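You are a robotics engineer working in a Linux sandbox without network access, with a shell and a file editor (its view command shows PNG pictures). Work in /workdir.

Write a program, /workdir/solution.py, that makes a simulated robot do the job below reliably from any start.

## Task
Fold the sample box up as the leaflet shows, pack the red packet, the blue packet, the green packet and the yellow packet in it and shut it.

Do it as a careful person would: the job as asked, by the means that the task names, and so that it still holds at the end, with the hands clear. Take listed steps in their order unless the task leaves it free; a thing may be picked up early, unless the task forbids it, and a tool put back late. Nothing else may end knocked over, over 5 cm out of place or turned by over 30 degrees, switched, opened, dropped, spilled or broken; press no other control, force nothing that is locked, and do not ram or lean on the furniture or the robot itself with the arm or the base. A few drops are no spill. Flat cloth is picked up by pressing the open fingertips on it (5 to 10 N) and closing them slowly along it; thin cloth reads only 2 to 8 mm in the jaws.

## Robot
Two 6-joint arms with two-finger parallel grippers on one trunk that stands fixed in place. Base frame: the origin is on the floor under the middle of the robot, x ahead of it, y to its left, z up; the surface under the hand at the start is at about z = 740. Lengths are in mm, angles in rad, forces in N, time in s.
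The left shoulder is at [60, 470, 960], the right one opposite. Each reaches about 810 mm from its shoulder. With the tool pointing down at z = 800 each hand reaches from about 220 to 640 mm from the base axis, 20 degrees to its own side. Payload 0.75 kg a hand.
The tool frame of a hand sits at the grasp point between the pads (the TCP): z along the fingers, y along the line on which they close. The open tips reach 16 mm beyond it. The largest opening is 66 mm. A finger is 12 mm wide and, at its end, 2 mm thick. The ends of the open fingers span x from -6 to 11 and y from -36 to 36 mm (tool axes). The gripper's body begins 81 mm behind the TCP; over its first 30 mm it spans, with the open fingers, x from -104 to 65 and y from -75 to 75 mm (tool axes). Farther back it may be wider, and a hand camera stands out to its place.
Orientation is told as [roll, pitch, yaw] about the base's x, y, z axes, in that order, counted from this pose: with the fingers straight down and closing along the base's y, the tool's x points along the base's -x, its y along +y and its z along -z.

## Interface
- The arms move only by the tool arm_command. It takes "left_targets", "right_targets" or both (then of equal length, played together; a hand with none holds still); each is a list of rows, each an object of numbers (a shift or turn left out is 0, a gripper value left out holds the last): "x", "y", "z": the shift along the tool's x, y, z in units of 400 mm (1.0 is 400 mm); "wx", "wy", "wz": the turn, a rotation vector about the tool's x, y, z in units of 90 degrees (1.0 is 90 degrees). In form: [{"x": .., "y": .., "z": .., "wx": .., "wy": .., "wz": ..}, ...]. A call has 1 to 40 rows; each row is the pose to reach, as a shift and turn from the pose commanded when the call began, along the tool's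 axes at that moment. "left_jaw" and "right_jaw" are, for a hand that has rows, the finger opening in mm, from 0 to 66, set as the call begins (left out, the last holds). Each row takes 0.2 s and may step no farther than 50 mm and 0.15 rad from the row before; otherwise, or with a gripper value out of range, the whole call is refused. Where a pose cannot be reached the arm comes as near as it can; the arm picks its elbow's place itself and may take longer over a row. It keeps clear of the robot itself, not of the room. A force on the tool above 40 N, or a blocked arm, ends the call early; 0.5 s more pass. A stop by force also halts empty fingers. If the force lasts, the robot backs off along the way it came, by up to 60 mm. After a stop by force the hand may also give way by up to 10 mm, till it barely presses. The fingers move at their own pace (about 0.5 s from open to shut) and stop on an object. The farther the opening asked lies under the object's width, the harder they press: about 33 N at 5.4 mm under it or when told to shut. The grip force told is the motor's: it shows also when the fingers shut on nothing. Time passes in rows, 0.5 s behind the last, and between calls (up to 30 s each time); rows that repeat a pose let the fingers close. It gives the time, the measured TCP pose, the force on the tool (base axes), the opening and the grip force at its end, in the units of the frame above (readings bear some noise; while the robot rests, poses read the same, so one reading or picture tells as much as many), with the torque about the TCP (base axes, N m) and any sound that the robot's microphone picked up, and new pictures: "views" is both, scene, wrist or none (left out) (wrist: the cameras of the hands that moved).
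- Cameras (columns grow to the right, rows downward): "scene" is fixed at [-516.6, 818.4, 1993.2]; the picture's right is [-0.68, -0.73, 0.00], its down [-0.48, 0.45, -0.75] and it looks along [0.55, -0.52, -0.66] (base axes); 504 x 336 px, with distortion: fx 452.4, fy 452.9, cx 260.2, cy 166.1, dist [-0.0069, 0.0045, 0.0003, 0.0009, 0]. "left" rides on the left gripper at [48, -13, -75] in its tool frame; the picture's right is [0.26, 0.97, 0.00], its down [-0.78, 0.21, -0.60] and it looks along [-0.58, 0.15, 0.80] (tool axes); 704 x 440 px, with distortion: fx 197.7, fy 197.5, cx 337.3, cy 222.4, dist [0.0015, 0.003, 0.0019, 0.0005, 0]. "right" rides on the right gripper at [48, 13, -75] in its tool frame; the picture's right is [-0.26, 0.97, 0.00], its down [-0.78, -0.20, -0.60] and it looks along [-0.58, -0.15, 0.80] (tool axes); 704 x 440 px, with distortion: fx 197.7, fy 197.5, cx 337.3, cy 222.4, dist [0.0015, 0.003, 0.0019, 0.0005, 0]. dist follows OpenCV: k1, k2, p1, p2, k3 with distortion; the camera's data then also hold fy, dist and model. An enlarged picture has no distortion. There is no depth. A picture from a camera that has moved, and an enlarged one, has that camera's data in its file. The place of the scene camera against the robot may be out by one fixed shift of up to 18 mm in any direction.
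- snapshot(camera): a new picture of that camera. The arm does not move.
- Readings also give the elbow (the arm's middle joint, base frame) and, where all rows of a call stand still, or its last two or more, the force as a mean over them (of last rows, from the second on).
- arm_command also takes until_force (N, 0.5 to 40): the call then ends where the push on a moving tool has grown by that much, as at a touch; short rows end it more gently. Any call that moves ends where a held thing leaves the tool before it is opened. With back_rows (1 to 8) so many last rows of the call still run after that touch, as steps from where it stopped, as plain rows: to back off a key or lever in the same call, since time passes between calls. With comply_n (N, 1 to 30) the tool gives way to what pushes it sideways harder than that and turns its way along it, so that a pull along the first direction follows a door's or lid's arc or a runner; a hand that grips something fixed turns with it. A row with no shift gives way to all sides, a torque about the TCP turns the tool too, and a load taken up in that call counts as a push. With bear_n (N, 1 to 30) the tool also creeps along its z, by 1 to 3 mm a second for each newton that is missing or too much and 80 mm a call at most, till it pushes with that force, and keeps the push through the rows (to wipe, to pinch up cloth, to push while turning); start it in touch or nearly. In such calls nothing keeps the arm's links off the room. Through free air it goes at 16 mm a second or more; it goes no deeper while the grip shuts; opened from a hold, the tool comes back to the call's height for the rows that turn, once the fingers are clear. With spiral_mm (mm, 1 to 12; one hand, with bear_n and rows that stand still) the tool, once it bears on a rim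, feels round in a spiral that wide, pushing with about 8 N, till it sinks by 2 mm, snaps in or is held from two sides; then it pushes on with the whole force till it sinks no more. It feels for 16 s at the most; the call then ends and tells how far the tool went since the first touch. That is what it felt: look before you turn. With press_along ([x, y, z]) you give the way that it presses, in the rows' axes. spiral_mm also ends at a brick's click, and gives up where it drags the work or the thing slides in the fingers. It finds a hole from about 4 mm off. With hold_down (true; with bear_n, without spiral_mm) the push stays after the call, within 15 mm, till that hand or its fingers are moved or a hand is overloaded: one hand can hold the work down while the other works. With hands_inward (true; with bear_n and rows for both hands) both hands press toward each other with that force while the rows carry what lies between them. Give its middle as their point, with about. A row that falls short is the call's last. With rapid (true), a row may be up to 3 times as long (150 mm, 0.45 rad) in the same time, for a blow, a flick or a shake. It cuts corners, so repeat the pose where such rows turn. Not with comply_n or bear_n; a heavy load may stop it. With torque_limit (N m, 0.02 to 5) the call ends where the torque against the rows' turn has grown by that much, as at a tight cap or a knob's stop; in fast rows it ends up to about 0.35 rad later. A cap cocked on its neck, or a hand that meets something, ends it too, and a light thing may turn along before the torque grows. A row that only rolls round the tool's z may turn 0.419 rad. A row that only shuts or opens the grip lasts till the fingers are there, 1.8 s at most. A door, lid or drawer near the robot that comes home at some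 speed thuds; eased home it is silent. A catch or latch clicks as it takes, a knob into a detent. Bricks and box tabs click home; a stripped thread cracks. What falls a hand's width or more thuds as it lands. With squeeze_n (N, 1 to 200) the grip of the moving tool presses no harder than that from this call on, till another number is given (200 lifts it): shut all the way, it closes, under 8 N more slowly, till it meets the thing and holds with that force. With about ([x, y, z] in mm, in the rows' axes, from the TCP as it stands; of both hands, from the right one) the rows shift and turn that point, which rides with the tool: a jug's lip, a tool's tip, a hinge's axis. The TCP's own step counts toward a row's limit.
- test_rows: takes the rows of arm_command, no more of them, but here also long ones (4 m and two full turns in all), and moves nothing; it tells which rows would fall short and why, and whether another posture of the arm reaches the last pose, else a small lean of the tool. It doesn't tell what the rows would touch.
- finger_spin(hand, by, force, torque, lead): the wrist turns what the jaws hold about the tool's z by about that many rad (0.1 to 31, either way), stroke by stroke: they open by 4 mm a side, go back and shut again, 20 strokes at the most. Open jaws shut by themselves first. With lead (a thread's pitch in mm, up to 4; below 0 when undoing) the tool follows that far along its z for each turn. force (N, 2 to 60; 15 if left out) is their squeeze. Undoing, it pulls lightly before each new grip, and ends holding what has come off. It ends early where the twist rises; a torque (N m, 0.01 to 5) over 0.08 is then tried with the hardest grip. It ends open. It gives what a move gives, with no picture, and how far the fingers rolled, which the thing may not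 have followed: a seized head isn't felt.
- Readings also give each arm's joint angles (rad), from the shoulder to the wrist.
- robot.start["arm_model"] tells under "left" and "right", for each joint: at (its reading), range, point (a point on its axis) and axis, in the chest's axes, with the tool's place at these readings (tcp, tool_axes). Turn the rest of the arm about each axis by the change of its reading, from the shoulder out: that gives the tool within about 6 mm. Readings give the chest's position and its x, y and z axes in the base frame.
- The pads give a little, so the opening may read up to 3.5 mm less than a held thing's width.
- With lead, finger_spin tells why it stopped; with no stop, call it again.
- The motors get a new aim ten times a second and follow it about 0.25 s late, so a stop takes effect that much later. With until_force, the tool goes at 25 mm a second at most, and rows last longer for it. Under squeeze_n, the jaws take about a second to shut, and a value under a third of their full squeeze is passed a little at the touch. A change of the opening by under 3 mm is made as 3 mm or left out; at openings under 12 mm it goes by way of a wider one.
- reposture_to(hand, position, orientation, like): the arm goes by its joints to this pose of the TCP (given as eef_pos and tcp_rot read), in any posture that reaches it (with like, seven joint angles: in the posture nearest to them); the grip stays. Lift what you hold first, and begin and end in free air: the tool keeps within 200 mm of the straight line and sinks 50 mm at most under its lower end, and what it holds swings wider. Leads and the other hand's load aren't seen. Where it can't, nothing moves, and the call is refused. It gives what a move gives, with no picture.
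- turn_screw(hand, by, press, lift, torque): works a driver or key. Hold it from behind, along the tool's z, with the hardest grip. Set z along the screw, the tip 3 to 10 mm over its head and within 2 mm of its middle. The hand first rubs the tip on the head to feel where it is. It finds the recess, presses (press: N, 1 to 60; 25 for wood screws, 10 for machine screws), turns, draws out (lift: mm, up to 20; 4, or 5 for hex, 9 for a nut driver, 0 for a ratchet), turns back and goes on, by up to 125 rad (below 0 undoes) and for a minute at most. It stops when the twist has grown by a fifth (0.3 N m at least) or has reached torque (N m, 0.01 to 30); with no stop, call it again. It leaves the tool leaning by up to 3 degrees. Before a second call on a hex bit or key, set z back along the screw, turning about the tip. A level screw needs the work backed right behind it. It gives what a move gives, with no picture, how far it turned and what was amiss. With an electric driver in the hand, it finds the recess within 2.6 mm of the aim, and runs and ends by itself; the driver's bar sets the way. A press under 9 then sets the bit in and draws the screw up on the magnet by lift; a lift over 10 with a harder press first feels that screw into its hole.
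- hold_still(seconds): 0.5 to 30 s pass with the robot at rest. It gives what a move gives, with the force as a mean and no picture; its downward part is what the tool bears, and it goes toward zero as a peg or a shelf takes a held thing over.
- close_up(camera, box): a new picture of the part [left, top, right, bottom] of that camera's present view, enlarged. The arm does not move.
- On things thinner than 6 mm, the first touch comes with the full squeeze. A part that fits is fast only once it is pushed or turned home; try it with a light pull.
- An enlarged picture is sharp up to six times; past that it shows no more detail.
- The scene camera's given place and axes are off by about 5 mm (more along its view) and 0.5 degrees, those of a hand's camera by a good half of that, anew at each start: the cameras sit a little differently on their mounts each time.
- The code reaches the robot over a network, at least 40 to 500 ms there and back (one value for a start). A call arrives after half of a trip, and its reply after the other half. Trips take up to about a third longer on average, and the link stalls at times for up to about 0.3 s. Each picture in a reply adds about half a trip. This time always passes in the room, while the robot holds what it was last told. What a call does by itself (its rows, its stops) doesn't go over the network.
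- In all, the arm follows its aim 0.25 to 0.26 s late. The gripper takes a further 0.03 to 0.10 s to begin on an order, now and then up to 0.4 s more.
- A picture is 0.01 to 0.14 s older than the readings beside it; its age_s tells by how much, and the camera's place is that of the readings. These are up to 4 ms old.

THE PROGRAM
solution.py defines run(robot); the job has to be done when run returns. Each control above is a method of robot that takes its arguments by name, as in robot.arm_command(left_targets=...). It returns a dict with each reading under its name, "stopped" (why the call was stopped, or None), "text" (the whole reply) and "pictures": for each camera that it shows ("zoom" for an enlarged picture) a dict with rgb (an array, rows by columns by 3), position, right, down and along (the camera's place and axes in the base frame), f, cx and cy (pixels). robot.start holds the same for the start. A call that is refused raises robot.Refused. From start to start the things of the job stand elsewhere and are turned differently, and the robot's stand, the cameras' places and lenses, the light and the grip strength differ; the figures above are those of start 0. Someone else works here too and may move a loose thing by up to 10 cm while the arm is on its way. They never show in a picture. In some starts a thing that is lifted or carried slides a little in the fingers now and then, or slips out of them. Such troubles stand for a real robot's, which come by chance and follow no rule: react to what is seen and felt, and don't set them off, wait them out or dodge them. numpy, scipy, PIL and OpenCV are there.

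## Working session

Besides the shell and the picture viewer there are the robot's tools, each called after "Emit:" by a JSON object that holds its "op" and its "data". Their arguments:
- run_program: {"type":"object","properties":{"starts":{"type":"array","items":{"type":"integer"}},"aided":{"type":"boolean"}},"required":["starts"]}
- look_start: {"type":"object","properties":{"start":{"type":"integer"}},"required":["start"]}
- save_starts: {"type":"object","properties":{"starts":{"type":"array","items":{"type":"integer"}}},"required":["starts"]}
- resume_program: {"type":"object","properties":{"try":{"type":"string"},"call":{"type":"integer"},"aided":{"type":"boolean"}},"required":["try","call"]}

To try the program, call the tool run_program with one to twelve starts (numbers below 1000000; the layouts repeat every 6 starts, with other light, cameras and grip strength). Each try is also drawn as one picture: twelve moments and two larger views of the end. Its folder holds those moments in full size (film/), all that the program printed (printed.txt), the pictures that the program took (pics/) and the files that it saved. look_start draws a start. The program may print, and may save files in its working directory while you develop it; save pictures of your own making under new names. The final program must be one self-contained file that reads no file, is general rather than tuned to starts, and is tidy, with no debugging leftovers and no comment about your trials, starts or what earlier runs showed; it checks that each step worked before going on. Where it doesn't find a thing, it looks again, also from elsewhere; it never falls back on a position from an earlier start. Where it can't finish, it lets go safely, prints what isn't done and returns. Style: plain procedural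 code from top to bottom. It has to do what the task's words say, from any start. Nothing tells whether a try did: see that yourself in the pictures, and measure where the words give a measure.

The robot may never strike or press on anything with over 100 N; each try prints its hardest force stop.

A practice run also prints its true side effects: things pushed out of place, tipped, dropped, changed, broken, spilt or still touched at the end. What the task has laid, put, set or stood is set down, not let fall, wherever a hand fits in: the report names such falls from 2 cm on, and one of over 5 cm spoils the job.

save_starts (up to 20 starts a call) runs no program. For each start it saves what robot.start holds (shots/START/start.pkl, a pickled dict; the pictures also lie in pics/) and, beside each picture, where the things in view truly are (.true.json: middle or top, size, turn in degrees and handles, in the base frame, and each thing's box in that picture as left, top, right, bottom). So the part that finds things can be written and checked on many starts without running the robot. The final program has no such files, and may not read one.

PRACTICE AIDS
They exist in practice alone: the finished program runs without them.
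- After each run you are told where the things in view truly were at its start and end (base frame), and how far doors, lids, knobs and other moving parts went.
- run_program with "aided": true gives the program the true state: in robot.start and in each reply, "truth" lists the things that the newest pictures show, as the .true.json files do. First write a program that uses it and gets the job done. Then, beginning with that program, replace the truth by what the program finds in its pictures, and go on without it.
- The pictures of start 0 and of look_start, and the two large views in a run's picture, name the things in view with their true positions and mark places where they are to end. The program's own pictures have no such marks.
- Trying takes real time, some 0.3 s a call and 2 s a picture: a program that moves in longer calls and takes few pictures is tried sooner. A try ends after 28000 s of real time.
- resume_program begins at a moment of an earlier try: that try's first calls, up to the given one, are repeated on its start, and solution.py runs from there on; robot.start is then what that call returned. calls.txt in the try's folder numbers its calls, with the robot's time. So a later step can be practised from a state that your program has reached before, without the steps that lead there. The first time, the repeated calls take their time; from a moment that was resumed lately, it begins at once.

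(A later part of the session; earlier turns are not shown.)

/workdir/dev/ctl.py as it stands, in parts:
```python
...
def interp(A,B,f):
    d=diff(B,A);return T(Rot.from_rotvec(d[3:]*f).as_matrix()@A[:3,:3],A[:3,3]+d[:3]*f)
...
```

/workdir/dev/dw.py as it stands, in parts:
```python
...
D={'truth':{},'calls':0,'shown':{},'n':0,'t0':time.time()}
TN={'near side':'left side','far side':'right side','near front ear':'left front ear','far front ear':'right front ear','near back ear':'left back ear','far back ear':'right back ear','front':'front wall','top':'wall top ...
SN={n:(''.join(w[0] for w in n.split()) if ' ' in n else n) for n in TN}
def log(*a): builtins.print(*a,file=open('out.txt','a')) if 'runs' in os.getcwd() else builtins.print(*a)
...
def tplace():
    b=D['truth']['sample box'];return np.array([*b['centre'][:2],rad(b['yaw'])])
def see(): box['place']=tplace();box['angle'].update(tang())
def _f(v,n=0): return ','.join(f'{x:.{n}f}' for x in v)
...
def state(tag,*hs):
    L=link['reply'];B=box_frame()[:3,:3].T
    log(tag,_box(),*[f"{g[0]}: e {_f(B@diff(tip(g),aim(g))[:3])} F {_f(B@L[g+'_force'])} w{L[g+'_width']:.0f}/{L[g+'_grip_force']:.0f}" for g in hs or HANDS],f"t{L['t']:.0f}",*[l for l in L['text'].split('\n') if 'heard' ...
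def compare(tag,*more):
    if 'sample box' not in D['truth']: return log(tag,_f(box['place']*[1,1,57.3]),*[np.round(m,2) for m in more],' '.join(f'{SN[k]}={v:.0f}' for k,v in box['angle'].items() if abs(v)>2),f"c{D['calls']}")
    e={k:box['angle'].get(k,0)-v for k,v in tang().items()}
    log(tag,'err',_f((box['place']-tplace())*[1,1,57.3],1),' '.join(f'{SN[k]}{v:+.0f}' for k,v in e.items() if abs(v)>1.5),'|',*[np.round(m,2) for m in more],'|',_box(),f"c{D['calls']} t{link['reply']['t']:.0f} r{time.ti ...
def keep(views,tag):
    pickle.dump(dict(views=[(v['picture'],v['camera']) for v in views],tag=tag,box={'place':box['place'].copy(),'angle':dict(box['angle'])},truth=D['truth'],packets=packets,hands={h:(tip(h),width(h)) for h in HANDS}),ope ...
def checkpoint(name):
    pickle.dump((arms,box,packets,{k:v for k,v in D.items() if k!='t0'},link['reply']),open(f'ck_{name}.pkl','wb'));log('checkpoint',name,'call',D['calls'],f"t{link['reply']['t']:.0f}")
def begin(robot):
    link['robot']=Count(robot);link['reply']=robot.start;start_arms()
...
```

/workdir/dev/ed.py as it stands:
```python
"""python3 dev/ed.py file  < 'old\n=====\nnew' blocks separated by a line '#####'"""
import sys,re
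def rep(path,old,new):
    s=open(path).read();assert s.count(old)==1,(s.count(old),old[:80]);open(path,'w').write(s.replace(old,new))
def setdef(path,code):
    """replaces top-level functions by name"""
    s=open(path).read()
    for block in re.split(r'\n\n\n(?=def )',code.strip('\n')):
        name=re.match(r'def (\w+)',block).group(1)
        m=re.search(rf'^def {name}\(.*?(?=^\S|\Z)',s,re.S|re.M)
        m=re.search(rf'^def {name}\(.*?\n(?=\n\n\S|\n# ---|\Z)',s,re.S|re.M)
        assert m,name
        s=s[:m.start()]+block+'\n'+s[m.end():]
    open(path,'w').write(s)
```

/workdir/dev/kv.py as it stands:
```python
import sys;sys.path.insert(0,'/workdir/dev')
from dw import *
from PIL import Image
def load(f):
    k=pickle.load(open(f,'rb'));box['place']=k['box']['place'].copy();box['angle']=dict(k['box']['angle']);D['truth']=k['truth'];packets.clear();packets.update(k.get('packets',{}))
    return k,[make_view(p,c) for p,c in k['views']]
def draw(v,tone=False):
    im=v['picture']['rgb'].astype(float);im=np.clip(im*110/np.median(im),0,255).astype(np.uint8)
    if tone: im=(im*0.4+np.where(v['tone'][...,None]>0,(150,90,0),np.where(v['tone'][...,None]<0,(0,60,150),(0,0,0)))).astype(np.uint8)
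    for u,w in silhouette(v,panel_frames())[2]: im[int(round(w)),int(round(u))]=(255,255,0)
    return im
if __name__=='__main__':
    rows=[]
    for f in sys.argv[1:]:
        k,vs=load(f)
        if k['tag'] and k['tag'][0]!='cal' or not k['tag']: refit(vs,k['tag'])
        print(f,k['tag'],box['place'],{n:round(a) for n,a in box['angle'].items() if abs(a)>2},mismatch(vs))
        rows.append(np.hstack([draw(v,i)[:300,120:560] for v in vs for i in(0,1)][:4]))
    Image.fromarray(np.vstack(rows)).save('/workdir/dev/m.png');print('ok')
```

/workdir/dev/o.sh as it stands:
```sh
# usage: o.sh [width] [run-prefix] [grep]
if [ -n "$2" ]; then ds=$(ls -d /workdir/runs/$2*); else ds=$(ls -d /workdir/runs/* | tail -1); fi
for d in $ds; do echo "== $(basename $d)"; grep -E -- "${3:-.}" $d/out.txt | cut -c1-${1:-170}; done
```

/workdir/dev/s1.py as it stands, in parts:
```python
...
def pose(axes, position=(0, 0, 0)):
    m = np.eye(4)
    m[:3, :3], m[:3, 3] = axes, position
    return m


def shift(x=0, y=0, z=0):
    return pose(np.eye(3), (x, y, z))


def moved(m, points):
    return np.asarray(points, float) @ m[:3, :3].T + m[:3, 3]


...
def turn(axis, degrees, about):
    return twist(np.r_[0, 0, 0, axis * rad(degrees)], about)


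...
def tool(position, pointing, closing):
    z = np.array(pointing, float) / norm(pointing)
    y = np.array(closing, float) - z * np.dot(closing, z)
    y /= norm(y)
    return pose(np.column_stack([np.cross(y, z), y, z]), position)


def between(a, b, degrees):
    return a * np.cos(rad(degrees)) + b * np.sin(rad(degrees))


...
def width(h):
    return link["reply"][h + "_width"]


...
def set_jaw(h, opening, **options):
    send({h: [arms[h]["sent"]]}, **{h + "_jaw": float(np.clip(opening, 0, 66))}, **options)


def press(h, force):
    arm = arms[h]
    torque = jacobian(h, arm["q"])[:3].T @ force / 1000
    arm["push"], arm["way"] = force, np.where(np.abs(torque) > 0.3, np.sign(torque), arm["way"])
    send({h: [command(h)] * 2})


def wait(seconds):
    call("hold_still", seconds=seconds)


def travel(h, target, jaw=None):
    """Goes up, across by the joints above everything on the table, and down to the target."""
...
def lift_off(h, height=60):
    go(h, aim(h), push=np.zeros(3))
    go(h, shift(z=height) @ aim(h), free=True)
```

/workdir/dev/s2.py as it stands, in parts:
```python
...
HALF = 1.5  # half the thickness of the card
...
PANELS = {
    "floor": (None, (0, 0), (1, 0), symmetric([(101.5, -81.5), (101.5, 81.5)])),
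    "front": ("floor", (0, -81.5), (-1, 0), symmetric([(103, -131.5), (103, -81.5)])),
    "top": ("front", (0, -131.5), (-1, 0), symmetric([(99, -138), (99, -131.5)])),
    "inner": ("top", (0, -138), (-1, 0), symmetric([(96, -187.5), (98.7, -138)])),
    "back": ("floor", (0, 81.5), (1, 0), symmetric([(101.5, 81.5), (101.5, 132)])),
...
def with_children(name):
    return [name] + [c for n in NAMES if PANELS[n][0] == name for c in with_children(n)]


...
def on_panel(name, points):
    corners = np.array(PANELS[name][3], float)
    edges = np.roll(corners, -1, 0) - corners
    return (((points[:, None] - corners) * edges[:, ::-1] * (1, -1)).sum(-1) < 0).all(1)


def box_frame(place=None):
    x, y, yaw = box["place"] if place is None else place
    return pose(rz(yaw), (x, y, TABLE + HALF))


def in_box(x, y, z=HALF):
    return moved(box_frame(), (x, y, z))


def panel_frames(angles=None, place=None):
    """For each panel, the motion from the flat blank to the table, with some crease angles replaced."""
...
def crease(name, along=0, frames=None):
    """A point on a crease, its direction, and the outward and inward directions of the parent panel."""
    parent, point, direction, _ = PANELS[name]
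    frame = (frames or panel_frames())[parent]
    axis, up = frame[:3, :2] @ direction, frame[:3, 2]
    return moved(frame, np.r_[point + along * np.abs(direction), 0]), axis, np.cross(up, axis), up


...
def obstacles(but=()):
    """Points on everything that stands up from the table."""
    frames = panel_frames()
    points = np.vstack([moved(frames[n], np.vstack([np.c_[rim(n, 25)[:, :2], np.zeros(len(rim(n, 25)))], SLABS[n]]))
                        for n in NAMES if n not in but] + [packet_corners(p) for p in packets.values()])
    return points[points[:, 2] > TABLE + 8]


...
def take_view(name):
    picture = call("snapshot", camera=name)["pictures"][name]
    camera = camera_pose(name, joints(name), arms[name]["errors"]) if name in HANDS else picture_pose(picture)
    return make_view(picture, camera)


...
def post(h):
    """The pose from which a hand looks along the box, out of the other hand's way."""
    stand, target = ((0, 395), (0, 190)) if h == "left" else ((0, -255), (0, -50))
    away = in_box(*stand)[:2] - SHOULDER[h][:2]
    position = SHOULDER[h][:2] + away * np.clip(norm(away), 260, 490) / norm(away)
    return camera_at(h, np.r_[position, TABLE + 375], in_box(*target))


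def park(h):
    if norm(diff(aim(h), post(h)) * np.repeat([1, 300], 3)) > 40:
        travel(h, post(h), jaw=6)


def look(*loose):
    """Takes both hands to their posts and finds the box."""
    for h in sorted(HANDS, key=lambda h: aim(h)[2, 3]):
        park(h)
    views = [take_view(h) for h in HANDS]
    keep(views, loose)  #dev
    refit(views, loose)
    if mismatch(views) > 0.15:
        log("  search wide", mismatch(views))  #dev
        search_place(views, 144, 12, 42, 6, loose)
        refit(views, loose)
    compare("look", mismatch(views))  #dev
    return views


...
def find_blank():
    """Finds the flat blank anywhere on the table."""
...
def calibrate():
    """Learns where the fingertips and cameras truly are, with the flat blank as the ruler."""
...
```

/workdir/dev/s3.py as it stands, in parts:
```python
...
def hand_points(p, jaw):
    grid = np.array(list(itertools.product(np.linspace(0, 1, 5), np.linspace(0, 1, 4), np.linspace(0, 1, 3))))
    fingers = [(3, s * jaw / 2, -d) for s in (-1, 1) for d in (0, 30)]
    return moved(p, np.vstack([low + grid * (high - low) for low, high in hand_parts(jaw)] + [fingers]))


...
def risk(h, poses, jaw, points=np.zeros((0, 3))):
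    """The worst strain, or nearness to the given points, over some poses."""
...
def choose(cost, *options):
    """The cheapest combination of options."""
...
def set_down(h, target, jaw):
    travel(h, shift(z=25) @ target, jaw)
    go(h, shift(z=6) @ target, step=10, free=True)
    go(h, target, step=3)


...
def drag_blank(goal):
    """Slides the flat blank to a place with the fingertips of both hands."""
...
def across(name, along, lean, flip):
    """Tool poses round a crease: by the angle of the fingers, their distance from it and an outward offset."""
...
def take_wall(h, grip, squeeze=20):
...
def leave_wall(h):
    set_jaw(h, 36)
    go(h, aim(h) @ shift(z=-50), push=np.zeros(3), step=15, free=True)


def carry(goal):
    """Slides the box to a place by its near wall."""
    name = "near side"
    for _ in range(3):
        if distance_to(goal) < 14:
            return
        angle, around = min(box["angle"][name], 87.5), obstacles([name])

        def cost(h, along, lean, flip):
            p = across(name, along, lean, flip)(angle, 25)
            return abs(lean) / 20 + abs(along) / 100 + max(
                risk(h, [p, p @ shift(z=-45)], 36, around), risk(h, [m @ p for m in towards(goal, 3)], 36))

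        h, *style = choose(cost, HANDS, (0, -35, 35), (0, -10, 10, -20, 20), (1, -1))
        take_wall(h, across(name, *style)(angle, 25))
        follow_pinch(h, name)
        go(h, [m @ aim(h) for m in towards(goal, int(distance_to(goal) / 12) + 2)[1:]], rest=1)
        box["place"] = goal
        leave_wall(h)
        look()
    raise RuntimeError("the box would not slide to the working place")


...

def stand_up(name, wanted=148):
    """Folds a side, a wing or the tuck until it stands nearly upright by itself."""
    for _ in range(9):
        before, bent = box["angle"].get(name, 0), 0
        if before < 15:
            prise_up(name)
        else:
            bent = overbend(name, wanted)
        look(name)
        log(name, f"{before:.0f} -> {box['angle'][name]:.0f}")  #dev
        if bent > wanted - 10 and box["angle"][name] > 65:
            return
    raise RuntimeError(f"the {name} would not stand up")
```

```bash
cd /workdir; cat > dev/s4.py <<'EOF'

# ---------------------------------------------------------------- pushing panels with a finger

def slant(along, over, flip):
    """Tool axes that lean along the box and over it, with the fingers closing along it."""
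    pointing, closing = between(DOWN, np.array([0, 1, 0]), along), between(np.array([0, 1, 0]), -DOWN, along)
    return rz(box["place"][2]) @ ry(-rad(over)) @ tool((0, 0, 0), pointing, flip * closing)[:3, :3]


def touch(name, angles, axes, spot, face=-1, jaw=0, side=0):
    """The pose that lays one finger (side 0: both, shut) on a spot of a panel, and the way that it pushes."""
    frame, depth = panel_frames(angles)[name], np.arange(0, 56, 2.5)
    inward, end = -face * frame[:3, 2], np.array([3.3, side * jaw / 2, 1])
    finger = np.array([(x, y, 1 - d) for d in depth for x in (-2.5 - 0.2 * d, 9 + 0.1 * d)
                       for y in ((side * jaw / 2, side * (jaw / 2 + 2 + 0.36 * d)) if side else (-2 - 0.36 * d, 2 + 0.36 * d))])
    offsets = (finger - end) @ axes.T
    meets = on_panel(name, offsets @ frame[:3, :2] + spot) | (finger[:, 2] == 1)
    return pose(axes, moved(frame, (*spot, face * HALF)) - inward * (offsets[meets] @ inward).max() - axes @ end), inward


def hold_floor(h, spots, clear_of):
    """Pins the floor of the box to the table, clear of the poses that the other hand will take."""
    around = np.vstack([obstacles()] + [hand_points(p, 6) for p in clear_of])

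    def stance(spot, along, over, flip):
        return touch("floor", {}, slant(MIRROR[h] * along, over, flip), spot, face=1)[0]

    style = choose(lambda spot, along, over, flip: spots.index(spot) / 5 + (abs(along - 20) + abs(over)) / 60 + risk(
        h, [stance(spot, along, over, flip)], 0, around), spots, (10, 20, 28, 35), (-10, 0, 10, 20), (1, -1))
    set_down(h, stance(*style), 0)
    press(h, 22 * DOWN)
    state("  hold", h)  #dev


def fold_ears(h, wall):
    """Sweeps the two ears at the front or the back inwards, while the other hand holds the box."""
    other, y = HANDS[h == "left"], 1 if wall == "back" else -1

    def sweep(name, axes, angles):
        side, spot = PANELS[name][0], (118.5 if "far" in name else -118.5, 122.5 * y)
        yields = box["angle"][side] + np.interp(angles, (0, 20, 90, 135), (0, 4, 0, -4))
        return [list(x) for x in zip(*[touch(name, {name: a, side: b}, axes, spot) for a, b in zip(angles, yields)])]

    def plan(name):
        around = obstacles([name])
        return slant(*choose(lambda along, over, flip: (abs(abs(along) - 35) + abs(over)) / 20 + risk(
            h, sweep(name, slant(along, over, flip), (-16, 30, 70, 110, 136))[0], 0, around),
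            range(-25 * y, -50 * y, -5 * y), (-8, 0, 8, 16), (1, -1)))

    for _ in range(3):
        axes = {n: plan(n) for n in (f"near {wall} ear", f"far {wall} ear") if box["angle"].get(n, 0) < 55}
        if not axes:
            return
        hold_floor(other, [(0, -20 * y), (0, -50 * y)], [p for n in axes for p in sweep(n, axes[n], (0, 60, 136))[0]])
        for name in axes:
            path, inward = sweep(name, axes[name], [-16, *range(0, 131, 10), 136])
            travel(h, shift(z=55) @ path[0], jaw=0)
            go(h, path[0], step=12, free=True)
            state("  at", h)  #dev
            go(h, path[1:], push=1.5 * np.array(inward[1:]), step=8)
            wait(8)
            state("  pushed", h)  #dev
            go(h, sweep(name, axes[name], range(121, 55, -15))[0], push=np.zeros(3))
            lift_off(h)
            box["angle"][name] = 83
        lift_off(other, 80)
        look(*axes)
    raise RuntimeError(f"the {wall} ears would not stay in")


# ---------------------------------------------------------------- the front wall

FRONT = ["front", "top", "inner"]
LATCHED = {"front": 90, "top": 80, "inner": 100}
ROLL_X = -40


def fork(angle, over, flip, short=0):
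    """The lower of two open fingers under the edge of the raised front."""
    knee = min(angle, 7)
    axes = slant(np.clip(105 - angle - 2 * knee, 15, 36), over, flip)
    return touch("inner", {"front": angle, "top": knee, "inner": knee}, axes, (-55, -173 - short), jaw=32, side=-flip)


def straddle(angles, axes, flip, reach, jaw=None):
    """The leading fingertip on the inner wall and the other one on the front wall."""
    frames, spot = panel_frames(angles), (ROLL_X, -138 - reach)
    if jaw is None:
        depth = moved(inv(frames["front"]) @ frames["inner"], (*spot, -HALF))[2] + HALF
        jaw = min(66, abs(depth / (frames["front"][:3, 2] @ axes[:, 1])))
    return touch("inner", angles, axes, spot, jaw=jaw, side=flip)


def curl(front, rolled, over, flip, jaw=None):
    angles = {"front": front, "top": min(0.6 * rolled, 90), "inner": max(0.4 * rolled, rolled - 90)}
    return straddle(angles, slant(np.clip(180 - front - rolled / 2, 0, 45), over, flip), flip, 33, jaw)


def lift_front(grip, over, flip):
    """The left hand tilts the box by its wall, so that the right can get a finger under the front and raise it."""
    def entry(short):
        p = fork(0, over, flip, short)[0]
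        return shift(z=TABLE + 3 - moved(p, (3.3, -18 * flip, 1))[2]) @ p

    travel("right", shift(z=25) @ entry(28), jaw=32)
    go("right", entry(28), step=10, free=True)
    point, axis, _, _ = crease("far side")
    go("left", turn(axis, -9.5, point) @ aim("left"), push=-DOWN, step=8)
    state("  tilted")  #dev
    go("right", entry(0), step=8)
    go("right", *fork(5, over, flip), step=8)
    go("left", grip(box["angle"]["near side"]), step=8)
    go("left", grip(91), push=18 * DOWN, step=8, rest=1)
    state("  lowered")  #dev
    path, inward = zip(*[fork(a, over, flip) for a in range(10, 91, 5)])
    go("right", list(path), push=3.5 * np.array(inward))
    wait(4)
    state("  lifted", "right")  #dev
    go("right", list(path[-2:8:-1]), push=np.zeros(3))
    go("right", aim("right") @ shift(z=-40), step=15, free=True)


def roll_over(over, flip):
    """Curls the inner wall over the ears, with one finger holding the front wall up."""
    start, outside = box["angle"]["front"] - 8, shift(*(box_frame()[:3, 1] * -40))
    first = curl(start, 0, over, flip, 14)[0]
    travel("right", outside @ first, jaw=14)
    go("right", first, free=True)
    go("right", [curl(a, 0, over, flip, 14)[0] for a in np.linspace(start + 8, 80, 5)])
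    go("right", curl(86, 0, over, flip, 60)[0], jaw=60, rest=1)
    stages = [(91, a) for a in range(10, 51, 10)] + [(90, 60), (88, 70), (85, 82), (82, 92), (80, 102), (80, 110)]
    path, inward = zip(*[curl(*stage, over, flip, 60) for stage in stages])
    go("right", list(path), push=4.5 * np.array(inward), rest=1)
    state("  over")  #dev


def latch(over, flip):
    """Squeezes the inner wall against the front wall, rocking the hand, until the tabs click into their slots."""
    stages = ((82, 40, 34, 40), (84, 50, 35, 35), (86, 60, 37, 30), (88, 70, 39, 25), (89, 78, 40, 20))
    path = [straddle({"front": front, "top": 80, "inner": inner}, slant(along, over, flip), flip, reach)[0]
            for front, inner, reach, along in stages]
    go("right", path, push=2 * DOWN, jaw=0, rate=0.13, rest=1, squeeze_n=10)
    state("  squeezed")  #dev

    def pinch(along, jaw):
        return pose(slant(along, over, flip), in_box(ROLL_X, jaw / 2 - 83, 12)) @ shift(-3.3)

    for _ in range(6):
        jaw = width("right")
        go("right", pinch(0, jaw + 4), push=np.zeros(3), jaw=jaw + 4, rest=1)
        go("right", [pinch(3, jaw), pinch(6, jaw - 3), pinch(9, jaw - 6), pinch(9, max(9, jaw - 9))],
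           jaw=0, rest=1, squeeze_n=200)
        go("right", pinch(0, width("right")), rest=2)
        state("  level", "right")  #dev
        if width("right") < 10:
            go("right", pinch(0, 9), push=10 * DOWN, rest=2)
            break
    go("right", aim("right"), push=np.zeros(3))
    set_jaw("right", width("right") + 22)
    lift_off("right", 80)


def roll_front():
    """Raises the front wall and rolls it over the ears, while the left hand holds the box by its near wall."""
    around = obstacles(["near side"] + FRONT)

    def poses(over, flip):
        return [fork(90, over, flip)[0], curl(90, 90, over, flip)[0], curl(90, 180, over, flip)[0]]

    style = choose(lambda *s: s[0] / 10 + risk("right", [fork(5, *s)[0], fork(45, *s)[0]] + poses(*s), 32, around),
                   (0, 5, 10), (1, -1))
    around = np.vstack([around] + [hand_points(p, 32) for p in poses(*style)])
    angle = box["angle"]["near side"]
    wall = choose(lambda along, lean, flip: (abs(along) + abs(lean)) / 50 + risk(
        "left", [across("near side", along, lean, flip)(a, 22) for a in (angle, 91)], 3, around),
        (-10, 10, 30, 50), (0, -10, -20, -30), (1, -1))
    at = across("near side", *wall)
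    take_wall("left", at(angle, 22), 28)
    if box["angle"].get("front", 0) < 35:
        lift_front(lambda a: at(a, 22), *style)
        box["angle"].update({"front": 50, "near side": 91})
        look("front", hands=["right"])
    else:
        go("left", at(91, 22), push=18 * DOWN, step=8, rest=1)
    if box["angle"]["front"] < 35:
        raise RuntimeError("the front wall would not rise")
    roll_over(*style)
    latch(*style)
    box["angle"].update(LATCHED, **{"near side": 89, "far side": 89, "near front ear": 90, "far front ear": 90})
    park("right")
    go("left", at(89, 22), push=np.zeros(3))
    leave_wall("left")
    look("front")
    if box["angle"]["front"] < 80:
        box["angle"].update(top=45, inner=45)
        raise RuntimeError("the tabs of the front wall did not catch")


# ---------------------------------------------------------------- the lid

def raise_lid():
    """Bends the back wall up by a wing of the lid, while the right hand holds the box."""
    around, (point, axis, _, _) = obstacles(with_children("back")), crease("back")

    def grip(name, along, lean, flip):
        return across(name, along, lean, flip)(box["angle"][name] + 4, 20)

    def cost(name, along, lean, flip, top):
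        p = grip(name, along, lean, flip)
        half, full = turn(axis, top / 2 - start, point) @ p, turn(axis, top - start, point) @ p
        return (85 - top) / 15 + abs(lean) / 100 + max(
            risk("left", [p, p @ shift(z=-45)], 36, obstacles([name])), risk("left", [half, full], 3, around),
            risk("left", [half @ shift(z=-45)], 36, around))

    start = box["angle"].get("back", 0)
    *style, top = choose(cost, ("near wing", "far wing"), (198, 222), (-40, -30, 30, 40), (1, -1), (85, 75, 65))
    held = grip(*style)

    def swing(a, b, count):
        return [turn(axis, x - start, point) @ held for x in np.linspace(a, b, count + 1)[1:]]

    hold_floor("right", [(40, -20), (0, -20), (60, -35), (-40, -30)], swing(start, top, 2))
    take_wall("left", held)
    go("left", swing(start, top, 11), step=14)
    wait(8)
    state("  raised")  #dev
    go("left", swing(top, 0.52 * top, 5), step=14)
    leave_wall("left")
    box["angle"]["back"] = 0.45 * top
    park("left")
    lift_off("right", 80)
    look("back")
    if box["angle"]["back"] < 28:
        raise RuntimeError("the lid would not stay up")
EOF
cat > /tmp/e.py <<'EOF'
import sys;sys.path.insert(0,'/workdir/dev')
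from ed import *
p='/workdir/dev/s2.py'
rep(p,'''    away = in_box(*stand)[:2] - SHOULDER[h][:2]
    position = SHOULDER[h][:2] + away * np.clip(norm(away), 260, 490) / norm(away)
''','''    away = np.maximum(in_box(*stand)[:2] - SHOULDER[h][:2], (240, -np.inf))
    position = SHOULDER[h][:2] + away * min(1, 490 / norm(away))
''')
rep(p,'''def look(*loose):
    """Takes both hands to their posts and finds the box."""
    for h in sorted(HANDS, key=lambda h: aim(h)[2, 3]):
        park(h)
    views = [take_view(h) for h in HANDS]
''','''def look(*loose, hands=HANDS):
    """Takes the hands to their posts and finds the box, where the named creases may have turned."""
    for h in sorted(hands, key=lambda h: aim(h)[2, 3]):
        park(h)
    views = [take_view(h) for h in hands]
''')
rep('/workdir/dev/s3.py','def stand_up(name, wanted=148):','def stand_up(name, wanted):')
rep('/workdir/dev/dw.py',"def compare(tag,*more):\n","def compare(tag,*more):\n    if 'off' in D and 'sample box' in D['truth']: return compare2(tag,*more)\n    if 'sample box' in D['truth'] and tag=='look': D['off']=box['place']-tplace();log('offset',D['off']*[1,1,57.3])\n    compare2(tag,*more)\ndef compare2(tag,*more):\n")
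rep('/workdir/dev/dw.py',"_f((box['place']-tplace())*[1,1,57.3],1)","_f((box['place']-tplace()-D.get('off',0))*[1,1,57.3],1)")
rep('/workdir/dev/dw.py',"box['place']=tplace();","box['place']=tplace()+D.get('off',0);")
EOF
python3 /tmp/e.py; cat > solution.py <<'EOF'
import sys; sys.path.insert(0,'/workdir/dev')
from dw import *
@guarded
def run(robot):
    begin(robot);find_blank();calibrate();look();checkpoint('cal')
    drag_blank(np.array([415,120,rad(22)]));checkpoint('A')
    for n in('near side','far side'): stand_up(n,138)
    carry(np.array([418,45,0]));checkpoint('sides')
    fold_ears('right','front');fold_ears('left','back');checkpoint('ears')
    roll_front();checkpoint('front')
    carry(np.array([478,0,rad(15)]));checkpoint('C')
    for n in('far wing','near wing','tuck'): stand_up(n,148);checkpoint(n.replace(' ',''))
    carry(np.array([420,20,0]));checkpoint('D')
    raise_lid();checkpoint('raised')
EOF
```

```text
(no output)
```

Emit:
{"op": "run_program", "data": {"starts": [6,7,11], "aided": true}}

```text
start 6: the program ran to its end; ended at 1250 s after 497 calls; force stops 0; side effects: none; picture: runs/056_start6/film.png
truly, at the start (base frame, mm): sample box middle [478.0, 32.0, 741.0], turned -2.0 degrees; red packet middle [391.0, -224.0, 753.0], turned 9.0 degrees; sample box inside top [478.0, 34.0, 743.0], turned -2.0 degrees; blue packet middle [383.0, -301.0, 753.0], turned -2.0 degrees; green packet middle [496.0, -220.0, 753.0], turned 4.0 degrees; yellow packet middle [574.0, -291.0, 753.0], turned -6.0 degrees; sample box left side middle [351.0, 37.0, 741.0], turned to 0.0 degrees (shut 90.0, open 0.0); sample box left back ear middle [356.0, 144.0, 741.0], turned to 0.0 degrees (shut 90.0, open 0.0); sample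 box left front ear middle [347.0, -70.0, 741.0], turned to -0.0 degrees (shut 90.0, open 0.0); sample box back wall middle [482.0, 139.0, 741.0], turned to -0.0 degrees (shut 90.0, open 0.0); sample box left lid wing middle [370.0, 248.0, 741.0], turned to 0.0 degrees (shut 90.0, open 0.0); sample box front wall middle [474.0, -74.0, 741.0], turned to -0.0 degrees (shut 90.0, open 0.0); sample box wall top middle [472.0, -103.0, 741.0], turned to -0.0 degrees (shut 90.0, open 0.0); sample box lid middle [486.0, 240.0, 741.0], turned to 0.0 degrees (shut 90.0, open 0.0); sample box inner wall middle [471.0, -131.0, 741.0], turned to -0.0 degrees (shut 90.0, open 0.0); sample box right side middle [604.0, 27.0, 741.0], turned to 0.0 degrees (shut 90.0, open 0.0)
truly, at the end (base frame, mm): sample box middle [513.0, 0.0, 742.0], turned 18.0 degrees; red packet middle [391.0, -224.0, 753.0], turned 9.0 degrees; sample box inside top [513.0, 2.0, 743.0], turned 18.0 degrees; blue packet middle [383.0, -301.0, 753.0], turned -2.0 degrees; green packet middle [496.0, -220.0, 753.0], turned 4.0 degrees; yellow packet middle [574.0, -291.0, 753.0], turned -6.0 degrees; sample box lid flap middle [423.0, 275.0, 762.0], turned to 77.0 degrees (shut 90.0, open 0.0); sample box wall top middle [538.0, -74.0, 792.0], turned to 80.0 degrees (shut 90.0, open 0.0); sample box front wall middle [539.0, -78.0, 767.0], turned to 89.5 degrees (shut 90.0, open 0.0); sample box inner wall middle [536.0, -71.0, 768.0], turned to 99.0 degrees (shut 90.0, open 0.0); sample box left lid wing middle [354.0, 171.0, 761.0], turned to 85.3 degrees (shut 90.0, open 0.0); sample box right lid wing middle [541.0, 232.0, 761.0], turned to 84.6 degrees (shut 90.0, open 0.0); sample box lid middle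 [449.0, 198.0, 741.0], turned to 0.0 degrees (shut 90.0, open 0.0); sample box left side middle [417.0, -31.0, 767.0], turned to 89.8 degrees (shut 90.0, open 0.0); sample box back wall middle [480.0, 102.0, 741.0], turned to -0.0 degrees (shut 90.0, open 0.0); sample box right back ear middle [558.0, 103.0, 767.0], turned to 78.5 degrees (shut 90.0, open 0.0)
truly, parts that move: sample box left side turns from 90 (shut) to 0 (open) degrees: 0 at the start, 0 to 135.9 on the way, 89.8 at the end; sample box left back ear turns from 90 (shut) to 0 (open) degrees: 0 at the start, -2.1 to 138 on the way, 80.9 at the end; sample box left front ear turns from 90 (shut) to 0 (open) degrees: -0 at the start, -2 to 143 on the way, 89.6 at the end; sample box back wall turns from 90 (shut) to 0 (open) degrees: -0 at the start, -1.9 to 0.5 on the way, -0 at the end; sample box left lid wing turns from 90 (shut) to 0 (open) degrees: 0 at the start, 0 to 143.6 on the way, 85.3 at the end; sample box front wall turns from 90 (shut) to 0 (open) degrees: -0 at the start, -3.9 to 90.5 on the way, 89.5 at the end; sample box wall top turns from 90 (shut) to 0 (open) degrees: -0 at the start, -0.6 to 97.6 on the way, 80 at the end; sample box lid turns from 90 (shut) to 0 (open) degrees: 0 at the start, -0.3 to 0.5 on the way, 0 at the end

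start 7: the program ran to its end; ended at 764 s after 261 calls; force stops 0; side effects: none; picture: runs/056_start7/film.png
truly, at the start (base frame, mm): sample box middle [414.0, 0.0, 741.0], turned 2.0 degrees; red packet middle [400.0, -215.0, 753.0], turned 3.0 degrees; sample box inside top [413.0, 2.0, 743.0], turned 2.0 degrees; blue packet middle [336.0, -303.0, 753.0], turned 5.0 degrees; green packet middle [517.0, -230.0, 753.0], turned -2.0 degrees; yellow packet middle [477.0, -335.0, 753.0], turned 14.0 degrees; sample box left side middle [287.0, -4.0, 741.0], turned to 0.0 degrees (shut 90.0, open 0.0); sample box left back ear middle [283.0, 102.0, 741.0], turned to 0.0 degrees (shut 90.0, open 0.0); sample box left front ear middle [291.0, -111.0, 741.0], turned to -0.0 degrees (shut 90.0, open 0.0); sample box back wall middle [410.0, 107.0, 741.0], turned to -0.0 degrees (shut 90.0, open 0.0); sample box front wall middle [417.0, -106.0, 741.0], turned to -0.0 degrees (shut 90.0, open 0.0); sample box wall top middle [418.0, -135.0, 741.0], turned to -0.0 degrees (shut 90.0, open 0.0); sample box inner wall middle [419.0, -162.0, 741.0], turned to -0.0 degrees (shut 90.0, open 0.0); sample box left lid wing middle [290.0, 208.0, 741.0], turned to 0.0 degrees (shut 90.0, open 0.0); sample box lid middle [406.0, 209.0, 741.0], turned to 0.0 degrees (shut 90.0, open 0.0); sample box right side middle [540.0, 5.0, 741.0], turned to 0.0 degrees (shut 90.0, open 0.0)
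truly, at the end (base frame, mm): sample box middle [419.0, 41.0, 742.0], turned 0.0 degrees; sample box inside top [419.0, 43.0, 743.0], turned 0.0 degrees; sample box inner wall middle [418.0, -75.0, 811.0], turned to 36.9 degrees (shut 90.0, open 0.0); sample box wall top middle [418.0, -74.0, 783.0], turned to 5.5 degrees (shut 90.0, open 0.0); sample box front wall middle [419.0, -57.0, 761.0], turned to 50.8 degrees (shut 90.0, open 0.0); sample box left front ear middle [342.0, -39.0, 771.0], turned to 85.5 degrees (shut 90.0, open 0.0); sample box right front ear middle [496.0, -42.0, 771.0], turned to 80.5 degrees (shut 90.0, open 0.0); sample box lid flap middle [420.0, 346.0, 742.0], turned to 0.0 degrees (shut 90.0, open 0.0); sample box lid middle [420.0, 249.0, 741.0], turned to 0.0 degrees (shut 90.0, open 0.0); sample box left lid wing middle [304.0, 253.0, 742.0], turned to 0.3 degrees (shut 90.0, open 0.0); sample box right lid wing middle [536.0, 252.0, 742.0], turned to 0.1 degrees (shut 90.0, open 0.0); sample box left side middle [314.0, 41.0, 766.0], turned to 81.5 degrees (shut 90.0, open 0.0); sample box right side middle [525.0, 40.0, 766.0], turned to 79.2 degrees (shut 90.0, open 0.0); sample box right back ear middle [498.0, 123.0, 771.0], turned to 80.4 degrees (shut 90.0, open 0.0); sample box left back ear middle [342.0, 123.0, 770.0], turned to 83.5 degrees (shut 90.0, open 0.0); sample box back wall middle [419.0, 148.0, 742.0], turned to -0.0 degrees (shut 90.0, open 0.0)
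truly, parts that move: sample box left side turns from 90 (shut) to 0 (open) degrees: 0 at the start, 0 to 136.6 on the way, 81.5 at the end; sample box left back ear turns from 90 (shut) to 0 (open) degrees: 0 at the start, -3.1 to 141.1 on the way, 83.5 at the end; sample box left front ear turns from 90 (shut) to 0 (open) degrees: -0 at the start, -3 to 144.2 on the way, 85.5 at the end; sample box back wall turns from 90 (shut) to 0 (open) degrees: -0 at the start, -1.3 to 0.4 on the way, -0 at the end; sample box front wall turns from 90 (shut) to 0 (open) degrees: -0 at the start, -2.8 to 90.6 on the way, 50.8 at the end; sample box wall top turns from 90 (shut) to 0 (open) degrees: -0 at the start, -23.1 to 89.2 on the way, 5.5 at the end; sample box inner wall turns from 90 (shut) to 0 (open) degrees: -0 at the start, -0 to 70.9 on the way, 36.9 at the end; sample box left lid wing turns from 90 (shut) to 0 (open) degrees: 0 at the start, 0 to 0.3 on the way, 0.3 at the end

start 11: the program ran to its end; ended at 625 s after 233 calls; force stops 0; side effects: none; picture: runs/056_start11/film.png
truly, at the start (base frame, mm): sample box middle [434.0, 31.0, 741.0], turned 5.0 degrees; red packet middle [390.0, -234.0, 753.0], turned 2.0 degrees; sample box inside top [434.0, 33.0, 743.0], turned 5.0 degrees; blue packet middle [394.0, -327.0, 753.0], turned -23.0 degrees; green packet middle [519.0, -279.0, 753.0], turned 6.0 degrees; yellow packet middle [525.0, -378.0, 753.0], turned 19.0 degrees; sample box left side middle [308.0, 20.0, 741.0], turned to 0.0 degrees (shut 90.0, open 0.0); sample box left back ear middle [298.0, 126.0, 741.0], turned to 0.0 degrees (shut 90.0, open 0.0); sample box left front ear middle [317.0, -87.0,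 741.0], turned to -0.0 degrees (shut 90.0, open 0.0); sample box back wall middle [424.0, 137.0, 741.0], turned to -0.0 degrees (shut 90.0, open 0.0); sample box front wall middle [443.0, -75.0, 741.0], turned to -0.0 degrees (shut 90.0, open 0.0); sample box wall top middle [446.0, -104.0, 741.0], turned to -0.0 degrees (shut 90.0, open 0.0); sample box inner wall middle [448.0, -131.0, 741.0], turned to -0.0 degrees (shut 90.0, open 0.0); sample box right side middle [560.0, 42.0, 741.0], turned to 0.0 degrees (shut 90.0, open 0.0); sample box left lid wing middle [299.0, 232.0, 741.0], turned to 0.0 degrees (shut 90.0, open 0.0); sample box lid middle [415.0, 239.0, 741.0], turned to 0.0 degrees (shut 90.0, open 0.0)
truly, at the end (base frame, mm): sample box middle [413.0, 44.0, 742.0], turned 1.0 degrees; red packet middle [390.0, -234.0, 753.0], turned 2.0 degrees; sample box inside top [413.0, 46.0, 743.0], turned 1.0 degrees; blue packet middle [394.0, -327.0, 753.0], turned -23.0 degrees; yellow packet middle [525.0, -378.0, 753.0], turned 19.0 degrees; sample box inner wall middle [414.0, -64.0, 811.0], turned to 21.7 degrees (shut 90.0, open 0.0); sample box wall top middle [414.0, -70.0, 784.0], turned to 31.9 degrees (shut 90.0, open 0.0); sample box front wall middle [414.0, -54.0, 761.0], turned to 50.7 degrees (shut 90.0, open 0.0); sample box left front ear middle [337.0, -38.0, 771.0], turned to 83.8 degrees (shut 90.0, open 0.0); sample box lid flap middle [409.0, 349.0, 742.0], turned to 0.1 degrees (shut 90.0, open 0.0); sample box lid middle [410.0, 252.0, 741.0], turned to 0.1 degrees (shut 90.0, open 0.0); sample box right lid wing middle [527.0, 256.0, 742.0], turned to 0.1 degrees (shut 90.0, open 0.0); sample box left lid wing middle [294.0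, 254.0, 742.0], turned to 0.2 degrees (shut 90.0, open 0.0); sample box left side middle [307.0, 43.0, 766.0], turned to 81.4 degrees (shut 90.0, open 0.0); sample box right side middle [519.0, 45.0, 766.0], turned to 79.8 degrees (shut 90.0, open 0.0); sample box right back ear middle [491.0, 128.0, 771.0], turned to 79.5 degrees (shut 90.0, open 0.0)
truly, parts that move: sample box left side turns from 90 (shut) to 0 (open) degrees: 0 at the start, 0 to 136.4 on the way, 81.4 at the end; sample box left back ear turns from 90 (shut) to 0 (open) degrees: 0 at the start, -2.8 to 139.1 on the way, 82 at the end; sample box left front ear turns from 90 (shut) to 0 (open) degrees: -0 at the start, -2.7 to 141.7 on the way, 83.8 at the end; sample box back wall turns from 90 (shut) to 0 (open) degrees: -0 at the start, -2 to 0.3 on the way, -0.1 at the end; sample box front wall turns from 90 (shut) to 0 (open) degrees: -0 at the start, -5.8 to 90.6 on the way, 50.7 at the end; sample box wall top turns from 90 (shut) to 0 (open) degrees: -0 at the start, -1 to 89.9 on the way, 31.9 at the end; sample box inner wall turns from 90 (shut) to 0 (open) degrees: -0 at the start, -0.2 to 47.4 on the way, 21.7 at the end; sample box right side turns from 90 (shut) to 0 (open) degrees: 0 at the start, 0 to 135.9 on the way, 79.8 at the end
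```

```bash
cd /workdir; sh dev/o.sh 175 056_start6 | sed -n '/checkpoint sides/,$p' | grep -v 'choose over\|choose prise\|around\|  grip\|STOP stopped in row . (.* hand): the held' | sed 's/ r[0-9]* cpu[0-9]*//' | head -130
```

```text
checkpoint sides call 183 t450
  choose fold_ears (35, -8, 1) 0.4
  choose fold_ears (35, 8, 1) 0.4
  choose hold_floor ((0, 20), 20, 0, 1) 0.0
  hold  box 424,46,1 l: e -2,1,-3 F 1,-2,20 w0/6 t462
  at  box 424,46,1 r: e -0,0,1 F -2,-2,2 w0/26 t469
  pushed ns=74 nfe=143 box 424,46,1 r: e -4,3,0 F -1,-2,2 w0/26 t484
  at nfe=84 box 424,46,1 r: e 2,-1,1 F -6,-4,3 w0/26 t492
  pushed fs=75 ffe=134 box 424,46,1 r: e 1,-1,1 F -4,-3,2 w0/25 t507
look err 1.2,0.4,0.0 ns+6 fs+6 nfe-2 ffe+4 | 0.0 | ffe=79 box 423,46,1 c207 t525
  choose fold_ears (-35, -8, 1) 0.5
  choose fold_ears (-35, 0, 1) 0.0
  choose hold_floor ((0, -50), 20, 10, -1) 0.4
  hold  box 423,46,1 r: e -1,1,-2 F 2,3,21 w0/26 t534
  at  box 423,46,1 l: e 1,2,-0 F -0,3,2 w0/6 t542
  pushed nbe=138 box 423,46,1 l: e -3,-2,-0 F 0,2,3 w0/7 t556
  at nbe=82 box 423,46,1 l: e -1,1,0 F -6,2,2 w0/6 t565
  pushed fbe=134 box 423,46,1 l: e -0,-2,1 F -2,3,1 w0/7 t579
look err 0.8,-0.1,-0.1 ns+5 fs+6 nfe-2 ffe+4 | 0.0 | fbe=79 box 422,45,1 c231 t595
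checkpoint ears call 231 t595
  choose roll_front (0, 1) 0.0
  choose roll_front (50, -10, 1) 2.4
  wall ns=78 box 423,44,1 l: e 0,-1,0 F -1,1,2 w2/27 t614
  tilted ns=81 front=-4 back=-1 box 424,46,0 z761 tilt7 l: e -0,1,-1 F -1,-0,-5 w2/27 r: e -1,0,-2 F -3,-1,4 w32/0 t623
  lowered ns=91 front=6 top=3 inner=2 back=0 box 422,47,1 l: e -1,0,0 F -2,1,18 w2/27 r: e 3,-2,-1 F 2,0,-0 w32/0 t628
  lifted nfe=90 ffe=92 front=90 top=8 inner=7 box 422,46,1 r: e -2,2,0 F -3,-7,0 w32/2 t637
look err 0.2,-1.6,0.2 fs+5 nfe-6 ffe+4 | 0.0 | nfe=88 ffe=79 front=50 top=1 inner=1 box 422,46,1 c248 t645
  over fs=87 nfe=90 ffe=102 front=88 top=79 inner=13 box 422,46,1 l: e 0,-0,-0 F -2,1,19 w2/26 r: e -6,7,3 F -2,2,6 w60/3 t659
  squeezed fs=90 ffe=90 front=89 top=98 inner=38 box 422,46,1 l: e -0,0,-0 F -2,1,19 w2/26 r: e 2,6,6 F 1,1,4 w37/4 t661
  level fs=89 top=82 inner=84 box 422,47,1 r: e 3,2,3 F -5,-6,2 w17/29 t666
  level front=90 top=80 inner=100 box 422,45,0 r: e 1,-0,3 F -6,-9,5 w8/26 t671 heard: click, click
look err 0.3,0.3,-0.1  | 0.01 | inner=99 box 422,45,1 c273 t700
checkpoint front call 273 t700
  choose carry ('left', 35, 0, -1) 0.3
  wall  box 419,45,0 z744 tilt1 l: e -1,1,-0 F 0,-3,7 w2/21 t710
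look err -0.0,-0.4,0.3  | 0.0 | ns=90 nw=1 box 484,3,15 c283 t720
checkpoint C call 283 t720
  squeeze  box 484,3,15 l: e -1,-0,-3 F 2,-1,12 w63/6 t734
  4 fw=9 box 484,4,15 l: e -1,1,-3 F 8,-5,15 w63/9 t736
  top fw=5 box 485,4,15 l: e -7,2,-11 F 1,-2,19 w42/0 t740
look err -0.5,-0.3,0.2  | 0.0 |  box 482,5,15 c297 t750
far wing -1 -> 4
  squeeze  box 482,5,15 l: e -1,0,-3 F 3,-2,13 w63/6 t763
  4 fw=13 box 482,6,15 l: e -2,2,-3 F 9,-6,14 w62/8 t765
  top fw=73 box 480,7,16 l: e -0,4,-10 F 7,-5,16 w43/0 t770
look err -0.0,-0.3,0.5  | 0.02 | fw=35 box 476,5,17 c311 t780
far wing 4 -> 35
  held 148 fw=144 box 506,8,18 z744 tilt2 l: e -1,-5,10 F -3,4,25 w2/20 t804
look err -0.3,-1.0,-0.2 fw+2 | 0.0 | fw=85 box 504,10,18 c323 t813
far wing 35 -> 87
checkpoint farwing call 323 t813
  squeeze  box 503,9,18 l: e 2,3,-3 F 1,-0,12 w62/6 t837
  4 nw=10 box 503,9,18 l: e 1,3,-3 F -1,4,21 w61/9 t839
  top nw=69 box 503,9,18 l: e -6,3,-9 F -6,4,19 w44/0 t844
look err -0.2,-0.7,0.5 fw+2 | 0.0 | nw=32 box 510,8,17 c339 t860
near wing 0 -> 33
  held 105 nw=122 box 497,6,17 l: e 0,0,-1 F -1,1,3 w8/2 t880
look err -0.2,-0.3,0.3  | 0.0 | nw=69 box 499,5,17 c357 t893
near wing 33 -> 69
  held 148 nw=144 box 501,3,16 z745 tilt2 l: e 5,-3,6 F -6,5,12 w2/20 t918
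look err 0.1,-1.2,0.1  | 0.0 | nw=86 box 499,5,17 c369 t928
near wing 69 -> 86
checkpoint nearwing call 369 t928
  squeeze  box 499,5,17 l: e -1,0,-3 F 0,-2,10 w61/4 t946
  4 tuck=9 box 499,5,17 l: e -1,0,-3 F -2,2,20 w61/8 t948
  top tuck=0 box 498,7,17 l: e -1,-3,-8 F 1,-1,13 w44/0 t951
look err -0.1,-0.4,-0.1  | 0.0 |  box 500,4,17 c383 t963
tuck 0 -> 1
  squeeze  box 500,5,17 l: e -1,-0,-3 F 2,-1,10 w61/4 t977
  4 tuck=9 box 500,5,17 l: e -0,-0,-3 F -2,2,20 w61/8 t979
  top tuck=0 box 499,7,17 l: e -1,-4,-8 F 1,-1,17 w43/0 t982
look err -0.3,-0.4,0.0  | 0.0 |  box 500,5,17 c397 t990
tuck 1 -> 1
  squeeze  box 499,6,17 l: e -0,-0,-2 F -0,-1,11 w61/5 t1007
  4 tuck=9 box 499,6,17 l: e -0,0,-3 F -0,1,22 w60/9 t1009
  top tuck=0 box 499,8,17 l: e -1,-4,-8 F 2,-2,16 w43/0 t1012
look err -0.3,-1.4,0.3 tuck+2 | 0.0 |  box 500,7,17 c411 t1024
tuck 1 -> 2
  squeeze  box 499,8,17 l: e 1,0,-2 F 2,0,15 w60/7 t1041
  4 tuck=10 box 499,8,17 l: e 1,0,-2 F -2,4,22 w60/9 t1044
  top tuck=7 box 499,9,17 l: e 0,-4,-7 F 1,-1,17 w43/0 t1047
look err -0.2,-0.8,0.5 tuck+2 | 0.0 |  box 500,8,17 c425 t1059
tuck 2 -> 9
  squeeze  box 500,9,17 l: e 0,-0,-2 F 1,-2,13 w62/4 t1076
  4 tuck=16 box 500,9,17 l: e 0,0,-2 F -1,3,20 w61/6 t1079
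  top tuck=67 box 500,9,17 l: e 0,2,-5 F -1,4,20 w46/5 t1082
look err -0.5,-0.5,0.3 tuck-2 | 0.0 | tuck=34 box 506,-8,17 c442 t1102
tuck 9 -> 32
STOP stopped in row 13 (left hand): the held thing left the tool; the commanded pose is now the measured one []
  held 96 tuck=116 box 511,7,19 l: e -0,-1,0 F 1,-1,1 w8/4 t1126
look err -0.7,-1.4,-0.1  | 0.0 | tuck=65 box 513,4,19 c460 t1137
tuck 32 -> 64
  held 128 tuck=128 box 515,3,19 l: e 1,-2,-0 F -2,4,4 w2/20 t1162
look err -0.3,-0.8,0.9 tuck-2 | 0.0 | tuck=76 box 513,3,18 c472 t1174
tuck 64 -> 73
  held 129 tuck=129 box 515,2,19 l: e 1,-1,0 F -3,5,3 w2/20 t1199
look err -0.5,-1.3,-0.2 tuck-3 | 0.0 | tuck=76 box 514,2,19 c484 t1211
tuck 73 -> 74
  held 130 tuck=130 box 515,0,19 l: e 1,-2,-0 F -3,4,2 w2/21 t1236
look err -0.2,-0.8,0.4 tuck-3 | 0.01 | tuck=77 box 513,0,18 c497 t1250
tuck 74 -> 74
Traceback (most recent call last):
  File "/workdir/dev/dw.py", line 61, in run
    try: f(robot)
         ~^^^^^^^
  File "solution.py", line 12, in run
    for n in('far wing','near wing','tuck'): stand_up(n,148);checkpoint(n.replace(' ',''))
                                             ~~~~~~~~^^^^^^^
  File "/workdir/dev/s3.py", line 264, in stand_up
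    raise RuntimeError(f"the {name} would not stand up")
RuntimeError: the tuck would not stand up
```

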